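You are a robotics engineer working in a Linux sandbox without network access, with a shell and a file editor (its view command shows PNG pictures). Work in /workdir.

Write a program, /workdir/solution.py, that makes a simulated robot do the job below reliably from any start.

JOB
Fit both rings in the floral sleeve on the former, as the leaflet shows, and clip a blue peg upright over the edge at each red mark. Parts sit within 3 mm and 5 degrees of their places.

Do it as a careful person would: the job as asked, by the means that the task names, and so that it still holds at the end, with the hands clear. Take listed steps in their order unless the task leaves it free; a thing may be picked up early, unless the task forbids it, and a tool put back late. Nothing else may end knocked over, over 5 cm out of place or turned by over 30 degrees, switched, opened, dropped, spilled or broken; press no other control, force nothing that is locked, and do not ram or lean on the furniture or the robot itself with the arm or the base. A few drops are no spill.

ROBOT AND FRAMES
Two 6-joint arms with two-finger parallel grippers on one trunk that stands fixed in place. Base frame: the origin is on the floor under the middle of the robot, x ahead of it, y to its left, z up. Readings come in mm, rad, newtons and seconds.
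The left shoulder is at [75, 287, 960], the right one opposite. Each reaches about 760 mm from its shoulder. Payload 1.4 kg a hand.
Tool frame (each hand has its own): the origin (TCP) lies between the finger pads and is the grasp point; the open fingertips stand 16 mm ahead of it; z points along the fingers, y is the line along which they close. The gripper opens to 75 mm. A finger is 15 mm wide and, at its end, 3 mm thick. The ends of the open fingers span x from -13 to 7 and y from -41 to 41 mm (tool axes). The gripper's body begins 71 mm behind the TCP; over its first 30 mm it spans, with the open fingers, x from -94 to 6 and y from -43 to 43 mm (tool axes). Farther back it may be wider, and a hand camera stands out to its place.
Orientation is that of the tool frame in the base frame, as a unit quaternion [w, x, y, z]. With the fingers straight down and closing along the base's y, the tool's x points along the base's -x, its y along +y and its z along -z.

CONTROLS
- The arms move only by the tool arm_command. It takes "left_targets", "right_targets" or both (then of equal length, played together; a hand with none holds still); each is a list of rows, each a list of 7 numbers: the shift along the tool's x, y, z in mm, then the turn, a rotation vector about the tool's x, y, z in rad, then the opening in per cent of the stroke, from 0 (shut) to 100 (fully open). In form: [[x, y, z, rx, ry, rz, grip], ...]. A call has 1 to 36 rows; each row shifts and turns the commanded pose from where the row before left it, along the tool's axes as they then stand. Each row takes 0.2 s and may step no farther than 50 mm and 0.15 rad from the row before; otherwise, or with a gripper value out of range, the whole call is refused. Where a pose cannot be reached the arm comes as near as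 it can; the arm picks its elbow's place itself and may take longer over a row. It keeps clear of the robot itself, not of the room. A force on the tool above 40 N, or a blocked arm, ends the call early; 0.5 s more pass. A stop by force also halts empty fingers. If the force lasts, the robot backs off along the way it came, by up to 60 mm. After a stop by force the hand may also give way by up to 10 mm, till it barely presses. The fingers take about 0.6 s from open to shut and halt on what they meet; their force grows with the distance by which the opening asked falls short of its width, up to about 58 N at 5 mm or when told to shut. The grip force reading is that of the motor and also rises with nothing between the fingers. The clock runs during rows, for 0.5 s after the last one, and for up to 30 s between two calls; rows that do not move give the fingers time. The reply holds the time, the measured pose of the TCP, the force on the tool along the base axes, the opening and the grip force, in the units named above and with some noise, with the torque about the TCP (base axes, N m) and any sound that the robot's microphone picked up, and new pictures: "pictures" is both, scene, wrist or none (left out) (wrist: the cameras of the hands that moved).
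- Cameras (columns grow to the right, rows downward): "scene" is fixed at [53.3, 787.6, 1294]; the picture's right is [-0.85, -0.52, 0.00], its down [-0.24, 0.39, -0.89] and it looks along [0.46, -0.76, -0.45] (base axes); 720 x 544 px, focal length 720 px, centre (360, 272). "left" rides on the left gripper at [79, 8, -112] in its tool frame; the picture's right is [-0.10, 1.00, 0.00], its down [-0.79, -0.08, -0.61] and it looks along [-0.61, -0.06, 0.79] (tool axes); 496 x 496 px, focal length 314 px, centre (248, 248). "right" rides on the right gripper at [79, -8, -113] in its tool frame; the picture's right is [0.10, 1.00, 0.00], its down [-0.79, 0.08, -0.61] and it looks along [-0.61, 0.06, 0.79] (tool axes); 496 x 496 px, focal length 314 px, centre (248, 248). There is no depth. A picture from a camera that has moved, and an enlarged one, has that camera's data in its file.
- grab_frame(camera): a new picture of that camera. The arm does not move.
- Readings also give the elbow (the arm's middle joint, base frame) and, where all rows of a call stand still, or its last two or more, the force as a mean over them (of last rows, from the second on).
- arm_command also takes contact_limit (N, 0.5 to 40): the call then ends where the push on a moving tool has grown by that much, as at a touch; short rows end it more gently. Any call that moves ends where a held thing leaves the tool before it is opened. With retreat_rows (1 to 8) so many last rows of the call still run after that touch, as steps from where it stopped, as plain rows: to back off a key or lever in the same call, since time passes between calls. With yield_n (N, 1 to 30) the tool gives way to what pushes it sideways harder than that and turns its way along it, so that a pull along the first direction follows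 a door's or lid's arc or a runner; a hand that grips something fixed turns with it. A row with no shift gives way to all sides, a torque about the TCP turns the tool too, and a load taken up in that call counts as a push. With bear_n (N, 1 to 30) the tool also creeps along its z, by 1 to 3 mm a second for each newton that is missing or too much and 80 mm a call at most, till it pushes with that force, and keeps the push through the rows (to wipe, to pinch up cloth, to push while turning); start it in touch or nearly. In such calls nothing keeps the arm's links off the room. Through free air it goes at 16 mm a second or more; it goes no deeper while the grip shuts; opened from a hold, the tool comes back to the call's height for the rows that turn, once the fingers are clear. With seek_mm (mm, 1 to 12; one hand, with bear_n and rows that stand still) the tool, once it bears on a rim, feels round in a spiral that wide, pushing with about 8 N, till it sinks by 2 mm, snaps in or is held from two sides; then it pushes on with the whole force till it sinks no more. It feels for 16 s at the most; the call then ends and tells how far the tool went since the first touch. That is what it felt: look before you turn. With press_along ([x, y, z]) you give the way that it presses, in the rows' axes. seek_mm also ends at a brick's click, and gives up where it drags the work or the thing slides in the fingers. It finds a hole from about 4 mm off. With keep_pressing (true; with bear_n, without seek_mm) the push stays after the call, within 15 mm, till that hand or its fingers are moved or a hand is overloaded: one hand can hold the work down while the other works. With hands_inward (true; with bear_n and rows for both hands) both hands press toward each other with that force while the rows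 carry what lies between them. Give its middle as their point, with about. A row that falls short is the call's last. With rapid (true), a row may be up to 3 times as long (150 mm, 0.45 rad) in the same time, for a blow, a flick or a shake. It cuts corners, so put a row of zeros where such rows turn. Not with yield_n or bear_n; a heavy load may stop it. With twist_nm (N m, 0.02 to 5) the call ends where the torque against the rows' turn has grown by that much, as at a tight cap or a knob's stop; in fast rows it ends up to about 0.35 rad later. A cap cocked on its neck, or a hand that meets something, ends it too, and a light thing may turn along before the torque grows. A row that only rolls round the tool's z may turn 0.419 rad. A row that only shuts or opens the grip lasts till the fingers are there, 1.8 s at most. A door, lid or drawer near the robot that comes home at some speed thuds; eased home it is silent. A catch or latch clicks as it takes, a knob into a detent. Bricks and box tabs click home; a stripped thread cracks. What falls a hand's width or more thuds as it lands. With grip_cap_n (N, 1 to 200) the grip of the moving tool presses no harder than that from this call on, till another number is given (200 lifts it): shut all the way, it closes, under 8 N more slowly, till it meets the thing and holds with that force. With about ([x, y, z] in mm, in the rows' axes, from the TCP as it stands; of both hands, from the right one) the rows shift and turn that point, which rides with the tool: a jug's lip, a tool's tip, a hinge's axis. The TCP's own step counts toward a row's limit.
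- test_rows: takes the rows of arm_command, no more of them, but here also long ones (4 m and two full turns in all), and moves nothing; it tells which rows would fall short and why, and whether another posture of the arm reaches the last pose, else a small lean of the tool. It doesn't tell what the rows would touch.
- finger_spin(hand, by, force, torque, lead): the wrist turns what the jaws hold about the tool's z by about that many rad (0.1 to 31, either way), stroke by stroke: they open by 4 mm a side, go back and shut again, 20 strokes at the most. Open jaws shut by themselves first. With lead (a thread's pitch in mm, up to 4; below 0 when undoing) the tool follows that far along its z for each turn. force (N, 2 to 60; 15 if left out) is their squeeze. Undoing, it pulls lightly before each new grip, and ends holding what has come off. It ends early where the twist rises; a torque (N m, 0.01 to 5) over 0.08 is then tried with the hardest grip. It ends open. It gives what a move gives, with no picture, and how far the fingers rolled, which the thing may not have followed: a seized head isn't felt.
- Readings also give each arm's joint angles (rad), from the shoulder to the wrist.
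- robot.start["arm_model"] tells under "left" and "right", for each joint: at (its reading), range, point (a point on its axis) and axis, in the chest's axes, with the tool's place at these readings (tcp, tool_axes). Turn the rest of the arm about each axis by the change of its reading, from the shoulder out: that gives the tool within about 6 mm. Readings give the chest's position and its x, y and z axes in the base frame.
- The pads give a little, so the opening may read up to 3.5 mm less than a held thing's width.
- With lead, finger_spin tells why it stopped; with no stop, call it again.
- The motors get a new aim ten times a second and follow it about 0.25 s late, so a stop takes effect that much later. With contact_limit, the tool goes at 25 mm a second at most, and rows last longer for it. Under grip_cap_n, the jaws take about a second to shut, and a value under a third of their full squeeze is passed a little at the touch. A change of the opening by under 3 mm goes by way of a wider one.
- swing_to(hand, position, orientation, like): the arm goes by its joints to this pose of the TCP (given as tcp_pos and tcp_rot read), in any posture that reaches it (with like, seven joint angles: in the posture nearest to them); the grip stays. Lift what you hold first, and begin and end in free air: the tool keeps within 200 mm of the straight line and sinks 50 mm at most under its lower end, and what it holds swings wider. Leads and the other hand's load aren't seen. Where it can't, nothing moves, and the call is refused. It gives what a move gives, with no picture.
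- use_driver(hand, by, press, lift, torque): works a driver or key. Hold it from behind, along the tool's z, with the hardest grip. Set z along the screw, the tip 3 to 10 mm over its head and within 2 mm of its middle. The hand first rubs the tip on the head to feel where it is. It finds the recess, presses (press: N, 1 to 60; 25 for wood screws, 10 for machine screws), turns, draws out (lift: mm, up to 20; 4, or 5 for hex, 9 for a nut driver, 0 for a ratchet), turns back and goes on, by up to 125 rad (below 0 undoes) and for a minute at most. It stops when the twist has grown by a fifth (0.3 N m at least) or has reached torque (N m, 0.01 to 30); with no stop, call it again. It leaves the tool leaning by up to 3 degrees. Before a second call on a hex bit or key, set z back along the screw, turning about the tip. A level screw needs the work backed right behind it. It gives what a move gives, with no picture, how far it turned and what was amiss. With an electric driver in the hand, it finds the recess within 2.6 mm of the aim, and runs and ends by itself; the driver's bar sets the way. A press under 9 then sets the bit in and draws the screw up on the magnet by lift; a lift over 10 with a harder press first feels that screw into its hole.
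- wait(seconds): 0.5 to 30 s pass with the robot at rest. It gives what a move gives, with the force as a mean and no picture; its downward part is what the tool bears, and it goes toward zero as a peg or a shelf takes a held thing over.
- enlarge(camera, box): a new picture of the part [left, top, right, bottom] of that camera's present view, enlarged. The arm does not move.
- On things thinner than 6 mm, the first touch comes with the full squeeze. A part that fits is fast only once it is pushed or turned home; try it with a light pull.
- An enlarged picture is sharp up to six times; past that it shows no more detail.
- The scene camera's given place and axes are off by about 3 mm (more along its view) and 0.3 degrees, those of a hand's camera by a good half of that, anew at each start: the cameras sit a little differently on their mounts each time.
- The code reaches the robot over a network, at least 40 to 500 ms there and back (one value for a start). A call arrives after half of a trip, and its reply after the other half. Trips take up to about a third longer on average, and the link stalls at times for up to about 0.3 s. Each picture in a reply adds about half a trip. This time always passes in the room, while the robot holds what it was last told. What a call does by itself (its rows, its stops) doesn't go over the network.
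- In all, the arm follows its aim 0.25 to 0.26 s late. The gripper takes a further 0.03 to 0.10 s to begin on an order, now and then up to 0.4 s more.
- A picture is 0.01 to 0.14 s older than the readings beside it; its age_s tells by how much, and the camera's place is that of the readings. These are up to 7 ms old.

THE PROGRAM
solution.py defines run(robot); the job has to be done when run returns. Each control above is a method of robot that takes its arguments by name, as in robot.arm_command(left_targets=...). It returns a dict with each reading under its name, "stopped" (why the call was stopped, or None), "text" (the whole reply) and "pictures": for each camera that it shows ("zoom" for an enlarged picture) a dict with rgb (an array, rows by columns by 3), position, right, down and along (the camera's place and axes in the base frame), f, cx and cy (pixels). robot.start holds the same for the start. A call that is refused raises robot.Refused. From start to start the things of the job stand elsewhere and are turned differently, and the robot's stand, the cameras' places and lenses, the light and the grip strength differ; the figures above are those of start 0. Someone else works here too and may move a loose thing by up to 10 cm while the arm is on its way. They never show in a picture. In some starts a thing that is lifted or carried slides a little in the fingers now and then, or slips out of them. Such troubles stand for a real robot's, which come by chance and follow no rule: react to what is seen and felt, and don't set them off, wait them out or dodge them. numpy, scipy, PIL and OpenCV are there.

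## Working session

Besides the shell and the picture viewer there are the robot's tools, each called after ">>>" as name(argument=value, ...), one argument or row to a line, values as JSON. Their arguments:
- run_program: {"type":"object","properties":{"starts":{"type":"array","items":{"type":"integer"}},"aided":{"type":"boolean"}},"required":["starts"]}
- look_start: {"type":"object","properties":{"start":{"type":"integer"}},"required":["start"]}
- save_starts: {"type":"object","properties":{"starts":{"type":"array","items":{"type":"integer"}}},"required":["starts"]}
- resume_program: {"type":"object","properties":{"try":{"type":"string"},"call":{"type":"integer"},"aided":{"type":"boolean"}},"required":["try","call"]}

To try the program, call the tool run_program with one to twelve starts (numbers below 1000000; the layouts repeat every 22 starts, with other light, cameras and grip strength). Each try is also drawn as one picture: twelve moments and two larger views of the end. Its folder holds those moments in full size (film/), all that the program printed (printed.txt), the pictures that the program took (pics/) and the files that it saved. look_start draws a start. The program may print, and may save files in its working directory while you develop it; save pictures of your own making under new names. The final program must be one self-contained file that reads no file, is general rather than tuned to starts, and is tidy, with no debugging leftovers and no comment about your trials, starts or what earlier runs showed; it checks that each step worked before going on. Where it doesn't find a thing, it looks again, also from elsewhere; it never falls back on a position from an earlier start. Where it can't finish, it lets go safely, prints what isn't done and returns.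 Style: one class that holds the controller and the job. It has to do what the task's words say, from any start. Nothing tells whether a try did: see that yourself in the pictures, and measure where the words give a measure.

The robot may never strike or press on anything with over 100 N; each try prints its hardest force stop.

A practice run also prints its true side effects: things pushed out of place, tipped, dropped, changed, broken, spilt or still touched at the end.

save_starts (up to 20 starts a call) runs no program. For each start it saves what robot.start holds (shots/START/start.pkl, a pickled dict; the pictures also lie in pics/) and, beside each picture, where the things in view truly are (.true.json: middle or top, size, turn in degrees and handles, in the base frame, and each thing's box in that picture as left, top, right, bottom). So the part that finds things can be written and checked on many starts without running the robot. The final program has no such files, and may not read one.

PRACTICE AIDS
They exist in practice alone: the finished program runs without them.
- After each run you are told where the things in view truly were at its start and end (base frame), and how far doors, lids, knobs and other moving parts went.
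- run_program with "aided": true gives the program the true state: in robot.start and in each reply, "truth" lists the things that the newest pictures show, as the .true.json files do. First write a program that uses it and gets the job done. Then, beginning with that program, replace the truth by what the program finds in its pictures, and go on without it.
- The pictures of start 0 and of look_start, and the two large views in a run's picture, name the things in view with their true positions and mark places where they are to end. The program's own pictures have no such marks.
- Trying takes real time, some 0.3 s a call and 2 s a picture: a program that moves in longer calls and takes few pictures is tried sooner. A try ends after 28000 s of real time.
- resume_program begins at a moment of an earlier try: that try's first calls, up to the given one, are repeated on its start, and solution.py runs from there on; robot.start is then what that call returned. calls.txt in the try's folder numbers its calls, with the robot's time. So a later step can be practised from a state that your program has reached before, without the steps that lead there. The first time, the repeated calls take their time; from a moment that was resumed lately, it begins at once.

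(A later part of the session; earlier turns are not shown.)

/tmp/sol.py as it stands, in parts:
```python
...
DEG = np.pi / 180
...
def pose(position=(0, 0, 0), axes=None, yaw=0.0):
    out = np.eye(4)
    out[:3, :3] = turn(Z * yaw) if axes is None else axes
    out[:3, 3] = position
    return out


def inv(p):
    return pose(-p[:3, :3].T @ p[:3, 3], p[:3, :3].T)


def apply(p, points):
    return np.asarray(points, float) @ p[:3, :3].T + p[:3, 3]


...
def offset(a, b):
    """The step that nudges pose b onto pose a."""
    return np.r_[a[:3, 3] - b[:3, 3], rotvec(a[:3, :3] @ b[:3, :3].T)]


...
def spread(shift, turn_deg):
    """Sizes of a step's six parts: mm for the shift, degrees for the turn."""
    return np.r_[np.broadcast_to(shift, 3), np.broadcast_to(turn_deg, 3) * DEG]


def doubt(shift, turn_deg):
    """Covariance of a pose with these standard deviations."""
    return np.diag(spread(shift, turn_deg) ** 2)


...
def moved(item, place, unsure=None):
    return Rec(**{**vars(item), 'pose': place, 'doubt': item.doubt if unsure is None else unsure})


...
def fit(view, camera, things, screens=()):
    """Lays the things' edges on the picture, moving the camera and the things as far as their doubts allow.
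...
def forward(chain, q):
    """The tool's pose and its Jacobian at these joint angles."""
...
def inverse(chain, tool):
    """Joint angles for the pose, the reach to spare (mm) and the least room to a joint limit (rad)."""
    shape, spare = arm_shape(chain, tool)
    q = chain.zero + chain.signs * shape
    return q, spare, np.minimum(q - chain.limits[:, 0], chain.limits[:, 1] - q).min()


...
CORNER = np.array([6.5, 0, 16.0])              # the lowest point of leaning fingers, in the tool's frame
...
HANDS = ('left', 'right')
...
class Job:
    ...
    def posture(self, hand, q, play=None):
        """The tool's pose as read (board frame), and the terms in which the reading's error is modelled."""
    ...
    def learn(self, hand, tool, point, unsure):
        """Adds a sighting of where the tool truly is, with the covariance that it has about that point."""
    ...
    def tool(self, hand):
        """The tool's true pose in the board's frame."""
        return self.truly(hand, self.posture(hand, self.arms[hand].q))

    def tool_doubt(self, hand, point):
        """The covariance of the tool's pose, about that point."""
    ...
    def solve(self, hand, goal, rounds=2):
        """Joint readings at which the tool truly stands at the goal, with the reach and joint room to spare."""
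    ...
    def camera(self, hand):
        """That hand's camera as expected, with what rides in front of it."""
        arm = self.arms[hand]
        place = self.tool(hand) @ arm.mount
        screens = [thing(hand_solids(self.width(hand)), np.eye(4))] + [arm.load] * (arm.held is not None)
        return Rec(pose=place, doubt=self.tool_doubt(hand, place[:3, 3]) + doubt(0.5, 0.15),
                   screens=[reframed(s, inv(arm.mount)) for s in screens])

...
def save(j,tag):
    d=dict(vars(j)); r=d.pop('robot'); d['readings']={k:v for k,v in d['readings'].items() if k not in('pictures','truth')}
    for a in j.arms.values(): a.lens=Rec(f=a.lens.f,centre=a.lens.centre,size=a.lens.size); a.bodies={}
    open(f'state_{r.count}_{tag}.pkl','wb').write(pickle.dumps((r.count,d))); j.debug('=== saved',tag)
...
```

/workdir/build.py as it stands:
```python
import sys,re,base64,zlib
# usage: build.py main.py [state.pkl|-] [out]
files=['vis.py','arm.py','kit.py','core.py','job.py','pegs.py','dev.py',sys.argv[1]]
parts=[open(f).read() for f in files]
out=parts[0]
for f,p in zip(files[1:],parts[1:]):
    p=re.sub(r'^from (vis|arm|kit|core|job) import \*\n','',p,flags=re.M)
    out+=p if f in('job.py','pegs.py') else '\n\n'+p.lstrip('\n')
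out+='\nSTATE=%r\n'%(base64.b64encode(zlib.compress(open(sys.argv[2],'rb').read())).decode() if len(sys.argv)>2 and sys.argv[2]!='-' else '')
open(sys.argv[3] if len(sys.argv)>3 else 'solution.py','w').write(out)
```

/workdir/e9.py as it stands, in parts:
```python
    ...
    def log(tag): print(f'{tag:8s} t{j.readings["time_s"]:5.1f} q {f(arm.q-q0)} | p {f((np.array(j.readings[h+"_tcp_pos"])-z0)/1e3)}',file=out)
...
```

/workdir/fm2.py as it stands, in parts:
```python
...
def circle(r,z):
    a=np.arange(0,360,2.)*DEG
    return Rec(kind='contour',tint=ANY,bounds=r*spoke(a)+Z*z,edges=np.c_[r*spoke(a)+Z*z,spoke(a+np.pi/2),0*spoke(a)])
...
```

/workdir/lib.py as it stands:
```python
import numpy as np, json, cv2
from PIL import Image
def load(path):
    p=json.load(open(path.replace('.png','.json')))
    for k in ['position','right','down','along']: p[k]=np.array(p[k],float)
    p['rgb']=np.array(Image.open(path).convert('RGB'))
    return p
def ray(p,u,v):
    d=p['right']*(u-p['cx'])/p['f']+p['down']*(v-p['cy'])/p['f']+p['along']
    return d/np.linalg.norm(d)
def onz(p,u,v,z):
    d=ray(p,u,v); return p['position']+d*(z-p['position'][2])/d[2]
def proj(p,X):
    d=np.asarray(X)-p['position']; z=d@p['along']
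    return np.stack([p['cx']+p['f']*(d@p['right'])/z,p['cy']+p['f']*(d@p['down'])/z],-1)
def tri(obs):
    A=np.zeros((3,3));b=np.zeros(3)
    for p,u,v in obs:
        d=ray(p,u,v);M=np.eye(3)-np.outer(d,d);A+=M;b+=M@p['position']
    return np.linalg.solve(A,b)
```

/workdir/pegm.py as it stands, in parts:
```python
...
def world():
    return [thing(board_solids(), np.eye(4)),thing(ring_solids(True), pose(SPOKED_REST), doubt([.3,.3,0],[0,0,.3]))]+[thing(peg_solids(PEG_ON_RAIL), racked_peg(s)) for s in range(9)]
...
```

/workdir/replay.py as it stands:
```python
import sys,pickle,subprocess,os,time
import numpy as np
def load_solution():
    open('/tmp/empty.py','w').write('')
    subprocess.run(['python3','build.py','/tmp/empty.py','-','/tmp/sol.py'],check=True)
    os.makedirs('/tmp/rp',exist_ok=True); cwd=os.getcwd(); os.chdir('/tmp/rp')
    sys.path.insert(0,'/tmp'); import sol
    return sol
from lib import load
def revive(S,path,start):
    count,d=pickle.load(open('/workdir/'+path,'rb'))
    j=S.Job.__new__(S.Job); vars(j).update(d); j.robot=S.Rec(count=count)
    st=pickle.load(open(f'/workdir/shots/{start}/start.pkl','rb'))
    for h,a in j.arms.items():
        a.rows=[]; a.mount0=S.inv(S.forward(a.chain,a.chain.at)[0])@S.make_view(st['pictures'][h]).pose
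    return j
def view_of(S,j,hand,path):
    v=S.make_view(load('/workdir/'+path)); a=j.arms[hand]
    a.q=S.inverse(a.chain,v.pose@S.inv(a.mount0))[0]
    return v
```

```bash
cd /workdir && cat > gp2.py <<'EOF'
from replay import *
S=load_solution(); from sol import *
data=pickle.load(open('/workdir/gp.pkl','rb'))
for key in ((13,'left'),(9,'left'),(14,'left')):
    D=data[key]; print(key)
    # robust fit on own-camera sightings, linear terms only
    ss=D.s; w=np.ones(len(ss))
    T=np.array([s.terms for s in ss]); E=np.array([s.error for s in ss]); C=np.array([s.doubt+doubt(1.0,0.25) for s in ss]); P=np.linalg.inv(C)
    for it in range(20):
        H=np.einsum('n,nij,nik,nkl->jl',w,T,P,T)+np.eye(T.shape[2]); x=np.linalg.solve(H,np.einsum('n,nij,nik,nk->j',w,T,P,E))
        r=E-T@x; m=np.einsum('ni,nij,nj->n',r,P,r)/6; w=1/(1+m)
    print(x.reshape(-1,6).round(1))
    for s,e,mm in list(zip(ss,r,m))[:32]: print(s.q.round(2),e[:3].round(1),(e[3:]/DEG).round(1),round(mm,1),np.sqrt(np.diag(s.doubt))[:3].round(1))
EOF
python3 gp2.py | head -64
```

```text
(13, 'left')
[[ 0.3  0.7 -0.2  1.1  0.1  0.3]
 [ 1.5  0.8 -0.2  0.1 -0.4 -0.2]
 [-0.4 -1.2  0.5 -0.5 -0.2  0.2]
 [ 0.   0.4 -0.3 -0.1 -0.1  0. ]
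 [-1.   0.  -0.7 -0.9 -1.2 -0.7]
 [ 0.   0.1 -0.2 -0.2 -0.3 -0.6]]
[0.62 0.24 1.36 1.02 1.58 0.02] [1.1 0.3 1.2] [-0.1  0.3 -0.2] 0.7 [0.4 0.4 0.5]
[0.33 0.38 1.26 1.   1.58 0.04] [-0.9 -0.   0.1] [-0.2  0.1  0.1] 0.3 [0.4 0.3 0.3]
[ 0.07 -0.15  1.86  0.93  1.58  0.03] [-3.4 -0.8 -2.5] [-0.2  0.1  0.2] 3.0 [0.3 0.4 0.5]
[ 0.17  0.38  2.17 -0.27  1.53 -0.05] [ 0.5 -0.  -1.6] [-0.  -0.1  0. ] 0.5 [0.3 0.1 0.2]
[ 0.18  0.47  2.23 -0.42  1.52 -0.05] [ 0.6 -0.6 -0.7] [-0.2 -0.2  0.1] 0.4 [0.2 0.1 0.1]
[ 0.58  1.06  0.52  0.75  1.16 -0.43] [-5.2  0.1 -7.4] [1.2 1.4 0.7] 16.9 [1.1 2.5 1. ]
[ 0.58  1.11  0.91  0.31  1.14 -0.43] [-2.3 -0.5  0.6] [-0.1  0.4  1.6] 7.9 [0.2 0.3 0.2]
[ 0.58  1.11  0.91  0.31  1.14 -0.43] [2.9 0.5 1.8] [ 0.2  0.2 -3.1] 0.1 [4.3 5.5 4. ]
[ 0.57  1.12  0.97  0.28  1.12 -0.47] [-0.5 -1.1  1. ] [0.1 0.1 1.5] 0.3 [1.9 5.4 2. ]
[ 0.56  1.12  0.96  0.31  1.1  -0.48] [-1.4 -1.6  1.2] [-0.1  0.1  1.4] 0.4 [1.6 5.5 1.7]
[0.27 0.6  0.93 1.07 1.57 0.01] [-1.9  0.9 -0.6] [-0.3 -0.1  0.1] 0.9 [0.3 0.3 0.3]
[ 0.34  0.99  0.75  0.46  1.47 -0.09] [-0.6  1.6  0.4] [ 0.  -0.2  0.3] 0.7 [0.4 0.4 0.2]
[ 0.35  0.99  0.92  0.3   1.48 -0.08] [ 0.4  1.5 -0.6] [0.  0.  0.5] 0.9 [0.4 0.3 0.2]
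[ 0.53  0.88  0.58  0.71  1.02 -0.4 ] [-4.9  1.5 -8.2] [ 1.   0.9 -0.1] 17.7 [0.6 0.8 0.7]
[ 0.53  0.88  0.58  0.71  1.02 -0.4 ] [-1.9  3.2 -0.3] [ 1.1 -0.6 -5.3] 0.2 [4.3 5.3 4. ]
[ 0.56  1.    0.83  0.49  1.09 -0.43] [-0.9 -0.1  0.5] [ 0.1 -0.1  1. ] 2.7 [0.2 0.3 0.2]
[ 0.56  1.    0.83  0.49  1.09 -0.43] [ 5.  -3.8  2.9] [-0.1  0.8  4.9] 2.2 [1.9 4.8 0.7]
[ 0.57  0.96  0.9   0.45  1.09 -0.43] [-0.4 -0.1  0.7] [-0.   0.4  0.8] 0.5 [1.2 3.2 0.6]
[ 0.56  0.96  0.89  0.46  1.09 -0.44] [-1.  -0.4  0.5] [0.1 0.1 0.9] 0.4 [1.2 3.3 0.6]
[ 0.56  0.96  0.92  0.41  1.09 -0.44] [-0.9  0.2  0.9] [-0.   0.6  1.2] 1.3 [1.2 3.4 0.7]
[0.59 0.66 0.82 1.11 1.58 0.03] [-0.2 -0.5 -0.2] [ 0.1  0.  -0.1] 0.1 [0.3 0.3 0.2]
[ 0.6   1.04  0.56  0.59  1.25 -0.23] [ 0.2 -0.2 -0.8] [ 0.2 -0.1 -0.3] 0.4 [0.3 0.3 0.2]
[0.59 0.64 0.87 1.08 1.57 0.03] [0.9 0.5 0.1] [-0.   0.1 -0. ] 0.2 [0.3 0.3 0.2]
[ 0.6   1.02  0.6   0.57  1.26 -0.23] [ 0.9 -0.3 -0.8] [ 0.2 -0.1 -0.3] 0.6 [0.3 0.3 0.2]
[ 0.6   0.99  0.8   0.4   1.25 -0.23] [ 2.8 -1.6  1.1] [ 0.  -0.3 -0.2] 2.1 [0.3 0.3 0.1]
[ 0.54  0.88  0.58  0.68  1.04 -0.36] [-0.6  3.3  0.4] [ 0.9 -0.4 -3.7] 0.1 [4.2 5.5 3.9]
[ 0.55  0.97  0.92  0.4   1.05 -0.4 ] [-0.5 -1.5 -0.1] [ 0.1 -0.2  0.7] 1.7 [0.2 0.3 0.2]
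[ 0.55  0.97  0.92  0.4   1.05 -0.4 ] [3.3 0.3 1.8] [0.2 0.5 0.1] 0.2 [4.5 8.1 3.7]
[ 0.56  0.93  0.98  0.35  1.05 -0.4 ] [-0.3 -0.7  0.1] [-0.1  0.4  1. ] 0.3 [2.  6.7 0.6]
[ 0.56  0.94  1.    0.32  1.05 -0.4 ] [-0.7 -0.8  0.8] [0.  0.1 1.1] 0.3 [1.6 5.1 0.7]
[ 0.51  0.5   0.86  1.12  1.45 -0.17] [-0.2  0.6  0.3] [-0.  -0.1 -0.2] 0.2 [0.3 0.3 0.3]
[ 0.51  0.5   0.85  1.12  1.45 -0.17] [0.1 0.4 0.1] [ 0.  -0.  -0.1] 0.0 [0.3 0.4 0.2]
(9, 'left')
[[-0.4 -0.2 -0.  -1.4 -1.1  1.2]
 [-1.7 -0.1  0.4  0.1  0.3  0.3]
 [-0.1  0.9  0.7 -2.  -0.8 -0.7]
 [ 0.   0.2  0.2  0.2  0.1 -0. ]
 [ 0.5 -0.7  0.7 -0.   0.5 -0.3]
 [ 0.1  0.3 -0.6 -0.2 -0.6  0. ]]
[0.73 0.16 1.46 1.01 1.58 0.02] [-1.4  0.7 -1.1] [0.4 0.2 0. ] 1.1 [0.4 0.4 0.5]
[ 0.39  0.35  1.35  1.08  1.58 -0.09] [-2.2  0.1 -3.5] [0.4 0.1 0. ] 3.1 [0.4 0.3 0.3]
[ 0.17 -0.2   1.92  1.05  1.57 -0.07] [0.7 0.3 0.9] [-0.1 -0.3  0. ] 0.5 [0.3 0.3 0.5]
[ 0.3   0.32  2.25 -0.11  1.52 -0.13] [-0.2 -0.1  0.7] [0.  0.2 0. ] 0.2 [0.3 0.1 0.2]
[ 0.3   0.46  2.25 -0.25  1.52 -0.13] [0.2 0.1 0.5] [ 0.1  0.2 -0. ] 0.1 [0.2 0.1 0.1]
[ 0.66  1.09  0.58  0.78  1.18 -0.45] [ 3.6 -1.5  1.2] [-0.5 -0.8  0.5] 5.5 [0.3 0.3 0.2]
[ 0.67  1.27  0.63  0.68  1.22 -0.49] [ -9.1  -3.8 -11.2] [4.  1.5 8.1] 3.2 [4.6 6.7 3.8]
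[ 0.65  1.33  0.57  0.6   1.14 -0.44] [ 1.1  0.  -1. ] [-1.5 -0.4  1.1] 1.0 [2.8 5.  2. ]
[ 0.65  1.31  0.6   0.57  1.15 -0.44] [ 2.3 -1.2  0.5] [-0.9 -0.6  0. ] 1.4 [2.7 4.9 1.5]
[ 0.65  1.3   0.64  0.54  1.16 -0.44] [-0.4 -3.7  0.8] [10.4  7.3  6.1] 1.0 [5.6 8.1 4.4]
[ 0.66  1.31  0.59  0.6   1.17 -0.45] [ 0.3 -1.1 -1. ] [-0.6  0.1  1.2] 0.3 [3.7 7.  1.6]
(14, 'left')
[[ 0.1  0.3  0.1  0.3  0.2  0.7]
 [ 0.8  0.2 -0.1 -0.  -0.5 -0.1]
 [ 0.5 -0.3 -0.1 -0.1  0.1 -0.2]
 [ 0.   0.  -0.  -0.1 -0.1  0. ]
 [ 0.1  0.1 -0.4 -0.5 -0.5 -0.2]
 [ 0.1 -0.2 -0.  -0.3 -0.1 -0.1]]
```

```bash
cd /workdir && sed -n 249,287p runs/024_start0/calls.txt | tr '\n' ';' | cut -c1-1500; echo; ls runs/024_start0/pics | grep png | tail -18 | tr '\n' ' '; cat > t5.py <<'EOF'
from replay import *
S=load_solution(); from sol import *
import glob,json
R='runs/024_start0'
j=revive(S,R+'/state_248_before_fit_spoked_ring.pkl',0)
j.world.pop('plain',None)
calls=[(int(l.split()[0]),l.split()[3]) for l in open(f'/workdir/{R}/calls.txt') if 'enlarge' in l or 'grab_frame' in l]
pics=[f for f in sorted(glob.glob(f'/workdir/{R}/pics/*.png')) if '000_' not in f]
print(len(calls),len(pics))
sends={int(l.split()[0]):np.array(l.split(),float) for l in open(f'/workdir/{R}/sends.txt')}
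for (c,kind),f in zip(calls,pics):
    if c<249 or 'right' not in f: continue
    v=view_of(S,j,'right',f[9:]); a=j.arms['right']
    last=max(k for k in sends if k<c and sends[k][1])
    j.readings['right_grip_width']=38 if c>259 else 54
    cam=j.camera('right'); best=None
    print(c,f[-14:],'q from picture - q at send',((a.q-sends[last][10:16])*1000).round(1),'age',json.load(open(f[:-4]+'.json')).get('age_s'))
    th={k:t for k,t in j.world.items() if k!='spoked' or c<259}
    for dz in (0,-10,-20):
      for dx in (0,-12):
        seed=moved(cam,pose([dx,dx/2,dz])@cam.pose,doubt(5,2))
        r=fit(v,seed,list(th.values()))
        if best is None or r.score>best.score: best=r
    T=best.camera.pose@inv(a.mount); e=offset(T,j.tool('right'))
    J=j.posture('right',a.q).jacobian
    print('   ',round(best.score,2),e[:3].round(1),(e[3:]/DEG).round(1),'as joints deg',(np.linalg.solve(J.T@np.diag(1/spread(1,.3)**2)@J+np.eye(6)/(3*DEG)**2,J.T@(e/spread(1,.3)**2))/DEG).round(1),'prior sd',np.sqrt(np.diag(j.tool_doubt('right',T[:3,3])))[:3].round(1))
    if c<259: j.learn('right',T,best.camera.pose[:3,3],best.camera.doubt)
EOF
python3 t5.py
```

```text
249 332.2 s arm_command;250 332.6 s grab_frame;251 335.9 s arm_command;252 336.2 s grab_frame;253 340.9 s arm_command;254 341.2 s grab_frame;255 343.2 s arm_command;256 343.5 s grab_frame;257 345.3 s arm_command;258 346.9 s arm_command;259 348.6 s arm_command;260 350.0 s arm_command;261 353.2 s arm_command;262 353.5 s grab_frame;263 355.4 s enlarge;264 358.1 s arm_command;265 359.1 s arm_command;266 360.5 s arm_command;267 361.8 s arm_command;268 363.3 s arm_command;269 363.6 s enlarge;270 365.9 s arm_command;271 367.1 s arm_command;272 367.6 s enlarge;273 370.3 s arm_command;274 371.4 s arm_command;275 372.4 s arm_command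;276 373.4 s arm_command;277 373.7 s grab_frame;278 375.4 s enlarge;279 377.8 s arm_command;280 378.1 s enlarge;281 380.4 s arm_command;282 380.7 s enlarge;283 382.7 s arm_command;284 384.1 s arm_command;285 384.5 s enlarge;286 385.5 s enlarge;287 387.7 s arm_command;

274_zoom.png 279_zoom.png 281_zoom.png 284_zoom.png 286_left.png 289_right.png 291_right.png 293_right.png 299_right.png 300_zoom.png 307_zoom.png 310_zoom.png 315_right.png 316_zoom.png 319_zoom.png 321_zoom.png 324_zoom.png 325_zoom.png 92 92
252 /289_right.png q from picture - q at send [ 1.4  0.7  0.5 -0.7  1.6  1.3] age 0.052
    0.75 [1.1 0.5 1.3] [0.3 0.  0.4] as joints deg [-0.1  0.3 -0.6  0.3 -0.5 -0.3] prior sd [1.9 2.1 1.8]
254 /291_right.png q from picture - q at send [-0.6  3.5 -3.2 -1.7  1.4  1.6] age 0.05
    0.71 [ 2.8  6.5 -2.6] [ 0.4  0.9 -0.2] as joints deg [ 0.6  1.3 -2.   1.2  0.3  1. ] prior sd [4.5 3.2 4.1]
256 /293_right.png q from picture - q at send [ 0.4  2.8 -2.3 -1.   1.8  1. ] age 0.043
    0.67 [ 0.6  0.8 -0.1] [-0.   0.1 -0. ] as joints deg [ 0.1  0.2 -0.3  0.2  0.1  0.1] prior sd [0.5 0.4 0.5]
262 /299_right.png q from picture - q at send [  2.3   3.7 -21.3  -8.6   2.6   1.4] age 0.026
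    0.62 [-14.4 -14.3 -40.3] [-3.3  5.3 -0.3] as joints deg [-0.4 -1.8  8.   0.5 -0.2 -0.1] prior sd [2.5 2.6 3.1]
277 /315_right.png q from picture - q at send [-0.3  4.8 -6.6  0.6  0.9 -0.4] age 0.052
    0.59 [-3.3 -4.9 -1.9] [-0.7  0.   0.5] as joints deg [-0.2 -1.7  3.2 -0.9 -0.2 -0.9] prior sd [2.4 2.5 3.1]
```

```bash
cd /workdir && cat > t6.py <<'EOF'
from replay import *
S=load_solution(); from sol import *
from PIL import Image
import json
R='runs/024_start0'
j=revive(S,R+'/state_248_before_fit_spoked_ring.pkl',0)
j.world.pop('plain',None); j.world.pop('spoked')
ims=[]
for f in ('299_right.png','315_right.png'):
    v=view_of(S,j,'right',f'{R}/pics/{f}'); a=j.arms['right']; j.readings['right_grip_width']=38
    print(json.load(open(f'/workdir/{R}/pics/{f[:-4]}.json')))
    cam=j.camera('right'); best=None
    for dz in (0,-10,-20):
      for dx in (0,-12):
        r=fit(v,moved(cam,pose([dx,dx/2,dz])@cam.pose,doubt(5,2)),list(j.world.values()))
        if best is None or r.score>best.score: best=r
    T=best.camera.pose@inv(a.mount); print(best.score,'corner true',apply(T,CORNER).round(1),'model',apply(j.tool('right'),CORNER).round(1),'tilt',np.arccos(-T[2,2])/DEG,np.arccos(-j.tool('right')[2,2])/DEG)
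    im=cv2.resize(v.rgb,None,fx=1.8,fy=1.8,interpolation=cv2.INTER_CUBIC)
    for p,h in zip(best.edges.pixel,best.edges.hit): cv2.circle(im,tuple(((p+.5)*1.8).astype(int)),1,(0,255,0) if h else (255,0,255),-1)
    ims.append(im[::-1,::-1])
Image.fromarray(np.hstack(ims)).save('/tmp/m.png')
EOF
python3 t6.py; grep -E "^(26[0-9]) " runs/024_start0/sends.txt | cut -c1-200
```

```text
{'position': [519.9, -30.7, 966.5], 'right': [-0.5605, 0.8276, -0.0321], 'down': [-0.061, -0.0026, 0.9982], 'along': [0.8259, 0.5613, 0.0519], 'f': 313.7, 'cx': 248.0, 'cy': 248.0, 'age_s': 0.026}
0.6219864306902108 corner true [ -6.5  -7.5 138.7] model [ 10.7   3.8 179.6] tilt 44.09061645461947 50.76790709887538
{'position': [521.4, -31.5, 940.0], 'right': [-0.5582, 0.8297, -0.0109], 'down': [-0.0273, -0.0052, 0.9996], 'along': [0.8292, 0.5583, 0.0255], 'f': 313.7, 'cx': 248.0, 'cy': 248.0, 'age_s': 0.052}
0.5855686967565509 corner true [  6.6   0.9 147.9] model [ 11.1   1.2 149.5] tilt 48.3330925640382 49.21594152328577
260 1 3 350.0 0.09093 0.764 1.58403 -0.07584 1.23611 -0.2543 0.09087 0.78034 1.59786 -0.07465 1.23588 -0.2551 0.9 -0.3 -2.1 0.02 -0.02 -0.01
261 1 11 353.2 0.52628 1.09071 0.55309 0.61905 1.5347 0.03595 0.52726 1.05783 0.56167 0.58461 1.5342 0.03144 -2.4 -2.0 0.4 -0.01 -0.12 0.02
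264 1 2 358.1 0.51375 1.12777 0.4981 0.57224 1.51004 0.04838 0.51821 1.12425 0.47991 0.58465 1.51693 0.04369 -4.2 -2.4 -2.0 0.03 -0.06 0.02
265 1 1 359.1 0.51466 1.12123 0.47527 0.60097 1.5112 0.04314 0.51792 1.13287 0.4899 0.59888 1.51511 0.04405 0.8 0.1 -0.4 -0.01 -0.03 -0.01
266 1 2 360.5 0.5154 1.12726 0.45028 0.60798 1.51408 0.04164 0.51779 1.11879 0.46596 0.60909 1.51554 0.04223 -6.6 -3.6 -1.2 0.01 -0.05 -0.02
267 1 1 361.8 0.5146 1.11618 0.49206 0.57574 1.51387 0.04659 0.51962 1.14347 0.49223 0.595 1.51981 0.045 3.6 2.6 -0.7 -0.03 0.05 0.04
268 1 3 363.3 0.51367 1.13786 0.42301 0.62296 1.50976 0.04009 0.5178 1.11335 0.48654 0.61081 1.51527 0.04506 -5.4 -2.6 -1.9 0.0 -0.01 -0.04
```

View /tmp/m.png

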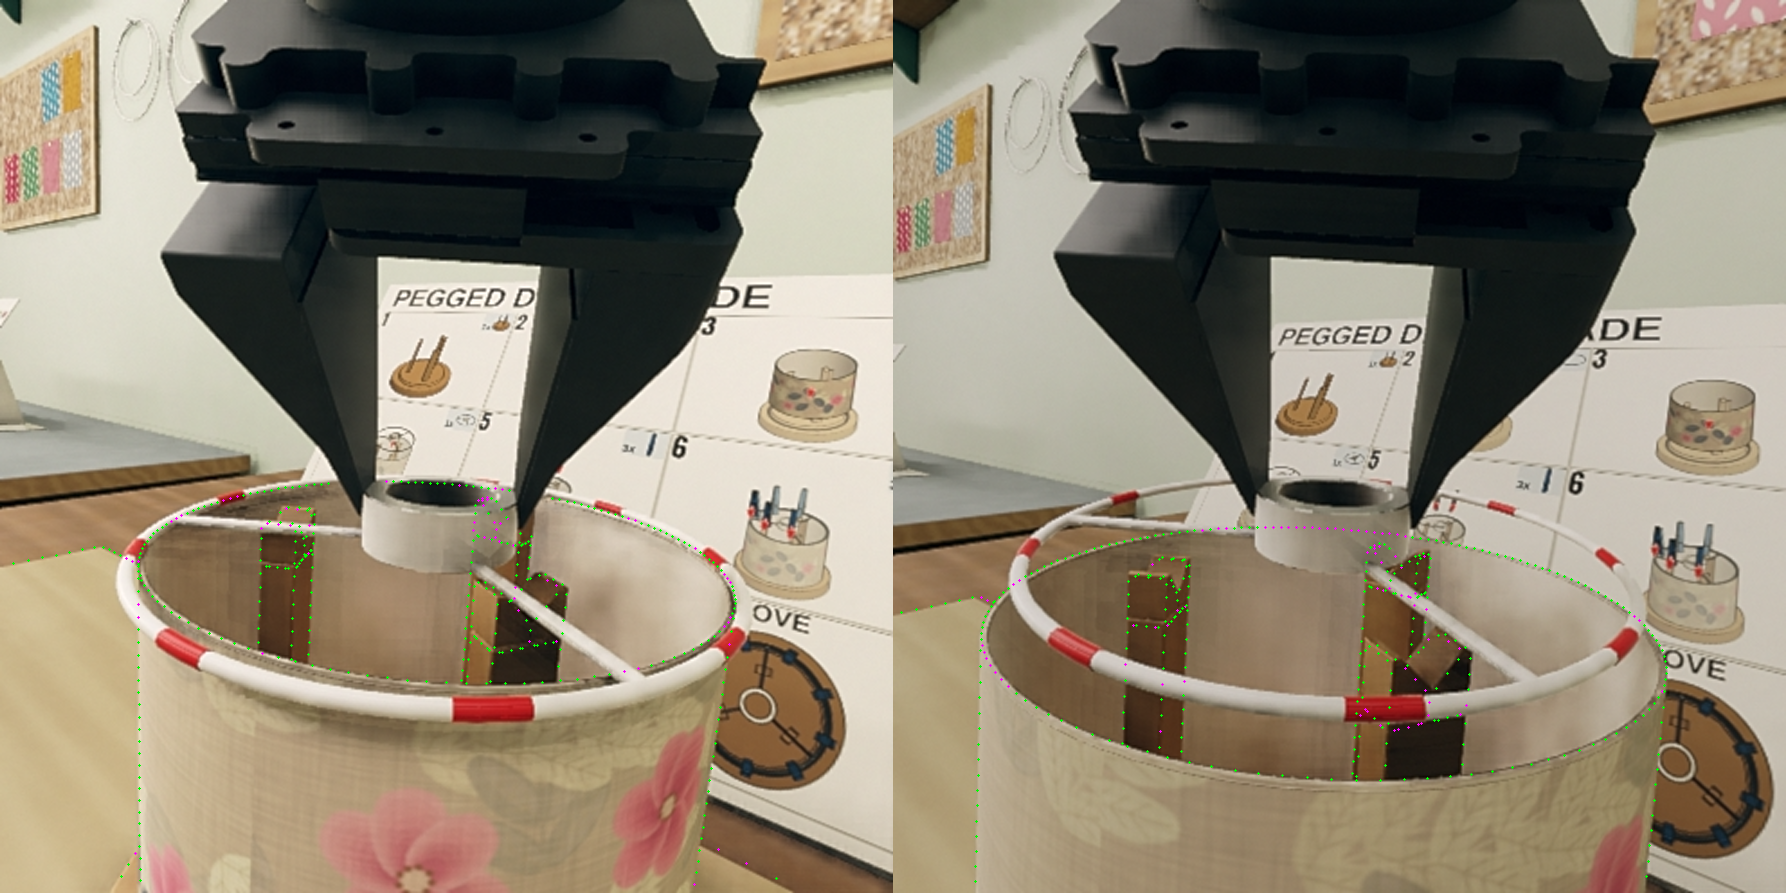

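```bash
cd /workdir && cat > t7.py <<'EOF'
from replay import *
S=load_solution(); from sol import *
import glob,json,re
rows=[]
for d in sorted(glob.glob('/workdir/runs/024_start*')):
    st=int(d.split('start')[-1])
    _,dd=pickle.load(open(glob.glob(d+'/state_6_*')[0],'rb')) if glob.glob(d+'/state_6_*') else (0,None)
    if dd is None: continue
    L=[l.split() for l in open(d+'/calls.txt')]; T={int(l[0]):float(l[1]) for l in L if l[0].isdigit()}
    calls=[int(l[0]) for l in L if l[-1] in('enlarge','grab_frame')]
    pics=[f for f in sorted(glob.glob(d+'/pics/*.json')) if '000_' not in f and 'true' not in f]
    hands={int(a):h for a,h in re.findall(r'\[(\d+) t\d+\]   L\d+([lr])',open(d+'/log.txt').read())}
    sends={int(l.split()[0]):np.array(l.split(),float) for l in open(d+'/sends.txt')}
    for h in HANDS:
        ch=dd['arms'][h].chain; s0=json.load(open(f'{d}/pics/000_{h}.json'))
        m=apply(inv(forward(ch,ch.at)[0]),s0['position']); loc=[]
        for c,f in zip(calls,pics):
            if hands.get(c)!=h[0] or c-1 not in sends or sends[c-1][1]!=(h=='right'): continue
            s=sends[c-1]; P=forward(ch,s[10:16])[0]
            loc.append(np.r_[st,c,inverse(ch,P)[1],s[2],T[c]-T[c-1],np.array(json.load(open(f))['position'])-apply(P,m),apply(P,CORNER)[2]-apply(forward(ch,s[4:10])[0],CORNER)[2]])
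        if loc:
            loc=np.array(loc); loc[:,5:8]-=np.median(loc[:,5:8],0); rows+=list(loc)
rows=np.array(rows); np.save('/tmp/rows.npy',rows)
mv=np.linalg.norm(rows[:,5:8],axis=1)
for lo,hi in ((0,10),(10,20),(20,30),(30,50),(50,300)):
  for a,b in ((1,2),(3,6),(7,99)):
    k=(rows[:,2]>=lo)&(rows[:,2]<hi)&(rows[:,3]>=a)&(rows[:,3]<=b)
    if k.any(): print('spare',lo,hi,'rows',a,b,'n',k.sum(),'moved pct50/80/95/max',np.percentile(mv[k],[50,80,95,100]).round(1))
print(rows[np.argsort(-mv)[:25]].round(1))
EOF
python3 t7.py
```

```text
spare 0 10 rows 3 6 n 5 moved pct50/80/95/max [0.7 0.9 0.9 0.9]
spare 0 10 rows 7 99 n 20 moved pct50/80/95/max [ 0.8  2.1  5.2 12.5]
spare 10 20 rows 1 2 n 8 moved pct50/80/95/max [0.6 1.1 1.3 1.3]
spare 10 20 rows 3 6 n 6 moved pct50/80/95/max [0.6 0.7 1.  1.1]
spare 10 20 rows 7 99 n 32 moved pct50/80/95/max [0.4 0.7 1.1 1.9]
spare 20 30 rows 1 2 n 45 moved pct50/80/95/max [0.4 0.7 1.1 1.2]
spare 20 30 rows 3 6 n 18 moved pct50/80/95/max [0.6 0.8 1.4 2. ]
spare 20 30 rows 7 99 n 66 moved pct50/80/95/max [0.6 0.9 1.4 2.5]
spare 30 50 rows 1 2 n 45 moved pct50/80/95/max [0.3 0.4 0.6 0.7]
spare 30 50 rows 3 6 n 64 moved pct50/80/95/max [0.4 0.6 1.  1.3]
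spare 30 50 rows 7 99 n 62 moved pct50/80/95/max [0.5 1.2 1.8 3.2]
spare 50 300 rows 1 2 n 31 moved pct50/80/95/max [0.4 0.7 0.9 1.2]
spare 50 300 rows 3 6 n 12 moved pct50/80/95/max [0.6 0.8 1.7 2.7]
spare 50 300 rows 7 99 n 118 moved pct50/80/95/max [0.7 1.7 3.  3.4]
[[  9.   22.    7.3  12.    0.4  -0.8   0.2 -12.5  -3.7]
 [  8.   22.    8.1  12.    0.3   1.9  -1.6   4.1   2.8]
 [ 13.  334.   92.5  32.    0.    3.   -1.5   0.2   4.3]
 [ 13.  460.   73.9  32.    0.    2.7  -2.    0.    4.4]
 [ 13.  379.   86.1  22.    0.1   2.7  -1.7  -0.1   3.1]
 [ 14.  466.   37.9  21.    0.1   2.4   2.    0.    3.7]
 [ 13.  293.  122.8  19.    0.1   2.8  -1.4   0.1   3.5]
 [ 17.  289.  195.9  30.    0.2   0.3   3.   -0.1   3.7]
 [ 13.  499.   58.3  21.    0.1   2.7  -1.4  -0.4   2.1]
 [ 13.  223.  146.6  32.    0.1   2.6  -1.4   0.2   4.1]
 [ 13.  159.  144.2  22.    0.1   2.5  -1.2  -0.1   5.7]
 [ 13.  468.   89.2   6.    0.1   2.4  -1.2   0.    3.5]
 [ 13.  421.   85.5  19.    0.1   2.4  -1.1   0.1   3.2]
 [ 13.  255.  110.7  25.    0.    2.3  -1.2  -0.4   4.4]
 [ 14.  429.   27.6  10.    0.1   1.5   2.   -0.4  -1.3]
 [ 14.  315.   45.   30.    0.1  -1.6   1.7   0.2   5. ]
 [ 17.   23.    9.7  12.    0.2   0.8  -0.5   2.    5.4]
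 [ 17.  361.  181.   19.    0.2   0.2   2.1   0.    5. ]
 [  9.   71.    7.1   9.    0.4   1.4  -1.2  -1.1  -8.1]
 [ 17.  148.  192.1  22.    0.3   1.    1.8  -0.    3.5]
 [ 13.   53.    7.4  10.    0.   -0.6   0.5  -1.9   1.1]
 [  4.  127.   25.6   3.    0.3   0.5  -0.2  -2.    6.5]
 [ 17.  324.  188.5  22.    0.2   0.6   1.9   0.    4.5]
 [ 17.  189.  197.   34.    0.2   0.5   1.9   0.1   3.1]
 [ 17.  252.  198.7  18.    0.3   0.5   1.9  -0.2   6. ]]
```

```bash
cd /workdir && cat t2.py; python3 t2.py | head -40
```

```text
from replay import *
S=load_solution(); from sol import *
import re,glob
for s in (0,1,3,13,17,2,4,14,16,11):
    run=f'runs/024_start{s}'
    j=revive(S,glob.glob(f'/workdir/{run}/state_*before_fit_sleeve.pkl')[0][9:],s); a=j.arms['left']
    d=np.loadtxt(f'/workdir/{run}/sends.txt'); d=d[d[:,1]==0]
    L=open(f'/workdir/{run}/log.txt').read().split('##### fit_sleeve')[1].split('##### fit_spoked')[0].splitlines()
    for i,l in enumerate(L):
        if 'lower' in l and 'settled' not in L[i+1]:
            c=int(l[1:].split()[0]); k=np.flatnonzero(d[:,0]>c)[0]
            P=[forward(a.chain,d[m,10:16])[0] for m in range(k-1,k+3)]
            bottom=lambda T: (inv(P[0])@ (P[0][:3,3].tolist()+[1]))
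            ref=P[0][:3,3]+np.r_[j.board[:3,3][:2]-P[0][:2,3],-125]; loc=apply(inv(P[0]),ref)
            pl=[x for x in L[i+1:] if 'placed' in x][0]; ld=[x for x in L[i+1:] if 'load' in x][0]
            print(s,l.split('lower')[1].split(']')[0],'| descent',(apply(P[1],loc)-ref).round(1),'open',(apply(P[2],loc)-apply(P[1],loc)).round(1),'F',d[k,16:19],'|',ld.split('sc')[1][4:22],'|',pl.split('sleeve')[1][:26])
0  [ 0.27 -1.31  0.51 | descent [ 5.5 -2.5 -4.5] open [-0.   0.4 -0.6] F [ 1.1 -0.8  1.3] |  [-0.5 -0.7  0. ][ |  [ 6.23 -2.19  2.68] 1.97 
0  [-0.27 -0.91  0.58 | descent [ 2.7 -0.8 -5.3] open [-1.8  0.6 -5.1] F [-0.1 -0.2  2.6] |  [-0.3 -0.3  0.6][ |  [3.62 0.38 2.56] 1.83 244
0  [-0.64  1.04  0.01 | descent [ 0.8 -1.5 -7. ] open [-1.5  0.4 -5.5] F [0.6 0.9 4. ] |  [-0.7  0.   0.6][ |  [ 0.82 -1.39  0.87] 0.61 
1  [-0.4  -0.37  0.91 | descent [ 3.8 -1.8 -3.6] open [ 0.2 -1.1 -1.1] F [0.2 0.1 3.6] |  [-0.5 -0.2  0.2][ |  [ 4.32 -1.94  2.73] 1.61 
1  [-0.22 -0.53 -0.08 | descent [ 3.4 -3.2 -4.8] open [-0.7 -0.1 -2.3] F [ 1.6 -1.   2.5] |  [-0.5 -0.   0.5][ |  [ 4.25 -1.81  2.98] 1.61 
1  [ 0.49  0.8  -0.18 | descent [ 1.  -1.2 -6.5] open [ 2.  -1.3  1.3] F [-0.5  0.5  2.6] |  [-0.1  0.2  0.5][ |  [ 0.11 -1.2   1.07] 0.36 
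3  [0.75 0.84 0.09 | descent [ 2.4 -2.9 -4.9] open [-1.   1.6 -1. ] F [ 2.5 -2.6  4. ] |  [0.1 0.5 0.1][ 0. |  [ 1.94 -3.3   2.68] 1.42 
3  [-0.24  0.54 -0.44 | descent [ 4.6 -3.9 -5.4] open [-1.2  0.8 -3.3] F [-1.5  1.9  3.1] |  [-1.   0.9  0.1][ |  [ 4.25 -4.13  2.59] 1.66 
3  [-0.24 -0.53 -0.81 | descent [ -0.2  -1.9 -10.5] open [-0.2  0.3  0.2] F [-0.2  0.   1.5] |  [0.6 0.1 1.3][-0. |  [ 0.98 -0.49  0.67] 0.52 
13  [-0.37 -0.28 -1.29 | descent [ 4.3 -3.2 -5.2] open [-3.   1.9 -8.3] F [ 0.4 -0.6  4.9] |  [-1.1  0.9 -1. ][ |  [ 4.58 -2.25  3.42] 1.82 
13  [0.73 0.07 0.47 | descent [ 0.7 -1.7 -8.5] open [-0.8  0.8 -3. ] F [0.1 0.2 1.7] |  [-0.3  0.7  0.3][ |  [ 0.64 -0.74  1.08] 0.46 
17  [ 0.16 -0.63  0.38 | descent [ 3.3 -3.4 -4.2] open [-0.4 -0.9 -0. ] F [-0.3  0.2  5. ] |  [-0.2  0.4  0.7][ |  [ 3.78 -2.1   3.23] 1.75 
17  [ 0.19  0.97 -1.32 | descent [ 0.8 -0.6 -9.6] open [ 0.1  0.3 -3.2] F [ 0.1 -0.8  3.6] |  [0.  0.4 0.3][ 0. |  [ 0.58 -1.03  1.17] 0.44 
2  [-0.19  0.72 -0.35 | descent [ 1.  -0.1 -8.8] open [-0.7  0.3 -4.1] F [ 2.  -0.9  4.6] |  [-0.2 -0.2  0.4][ |  [ 1.08 -0.89  0.85] 0.37 
4  [-0.27 -0.73 -1.1  | descent [ 1.3 -1.6 -9.9] open [-0.8  0.2 -2.7] F [-3.9  3.1  1.5] |  [-0.6 -0.4  1.2][ |  [ 0.65 -1.28  1.49] 0.64 
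14  [0.83 0.03 1.78 | descent [-0.8 -2.  -8.5] open [ 0.5 -0.2 -0.8] F [-3.8  1.8  1.2] |  [1.  0.3 2.2][ 0. |  [0.6  0.22 0.66] 0.35 255
16  [ 0.7  -0.65  0.53 | descent [ 0.7 -2.4 -8.4] open [-0.4 -0.1 -2. ] F [-0.9 -0.1  2.7] |  [0.5 0.1 1.6][-0. |  [ 0.56 -0.99  1.09] 0.3 2
11  [ 0.56  0.4  -0.87 | descent [ 2.7 -1.4 -9.4] open [-2.2  0.7 -3.2] F [ 3.1 -0.6  6. ] |  [-1.5  0.1  0.1][ |  [ 0.52 -1.26  1.28] 0.36 
```

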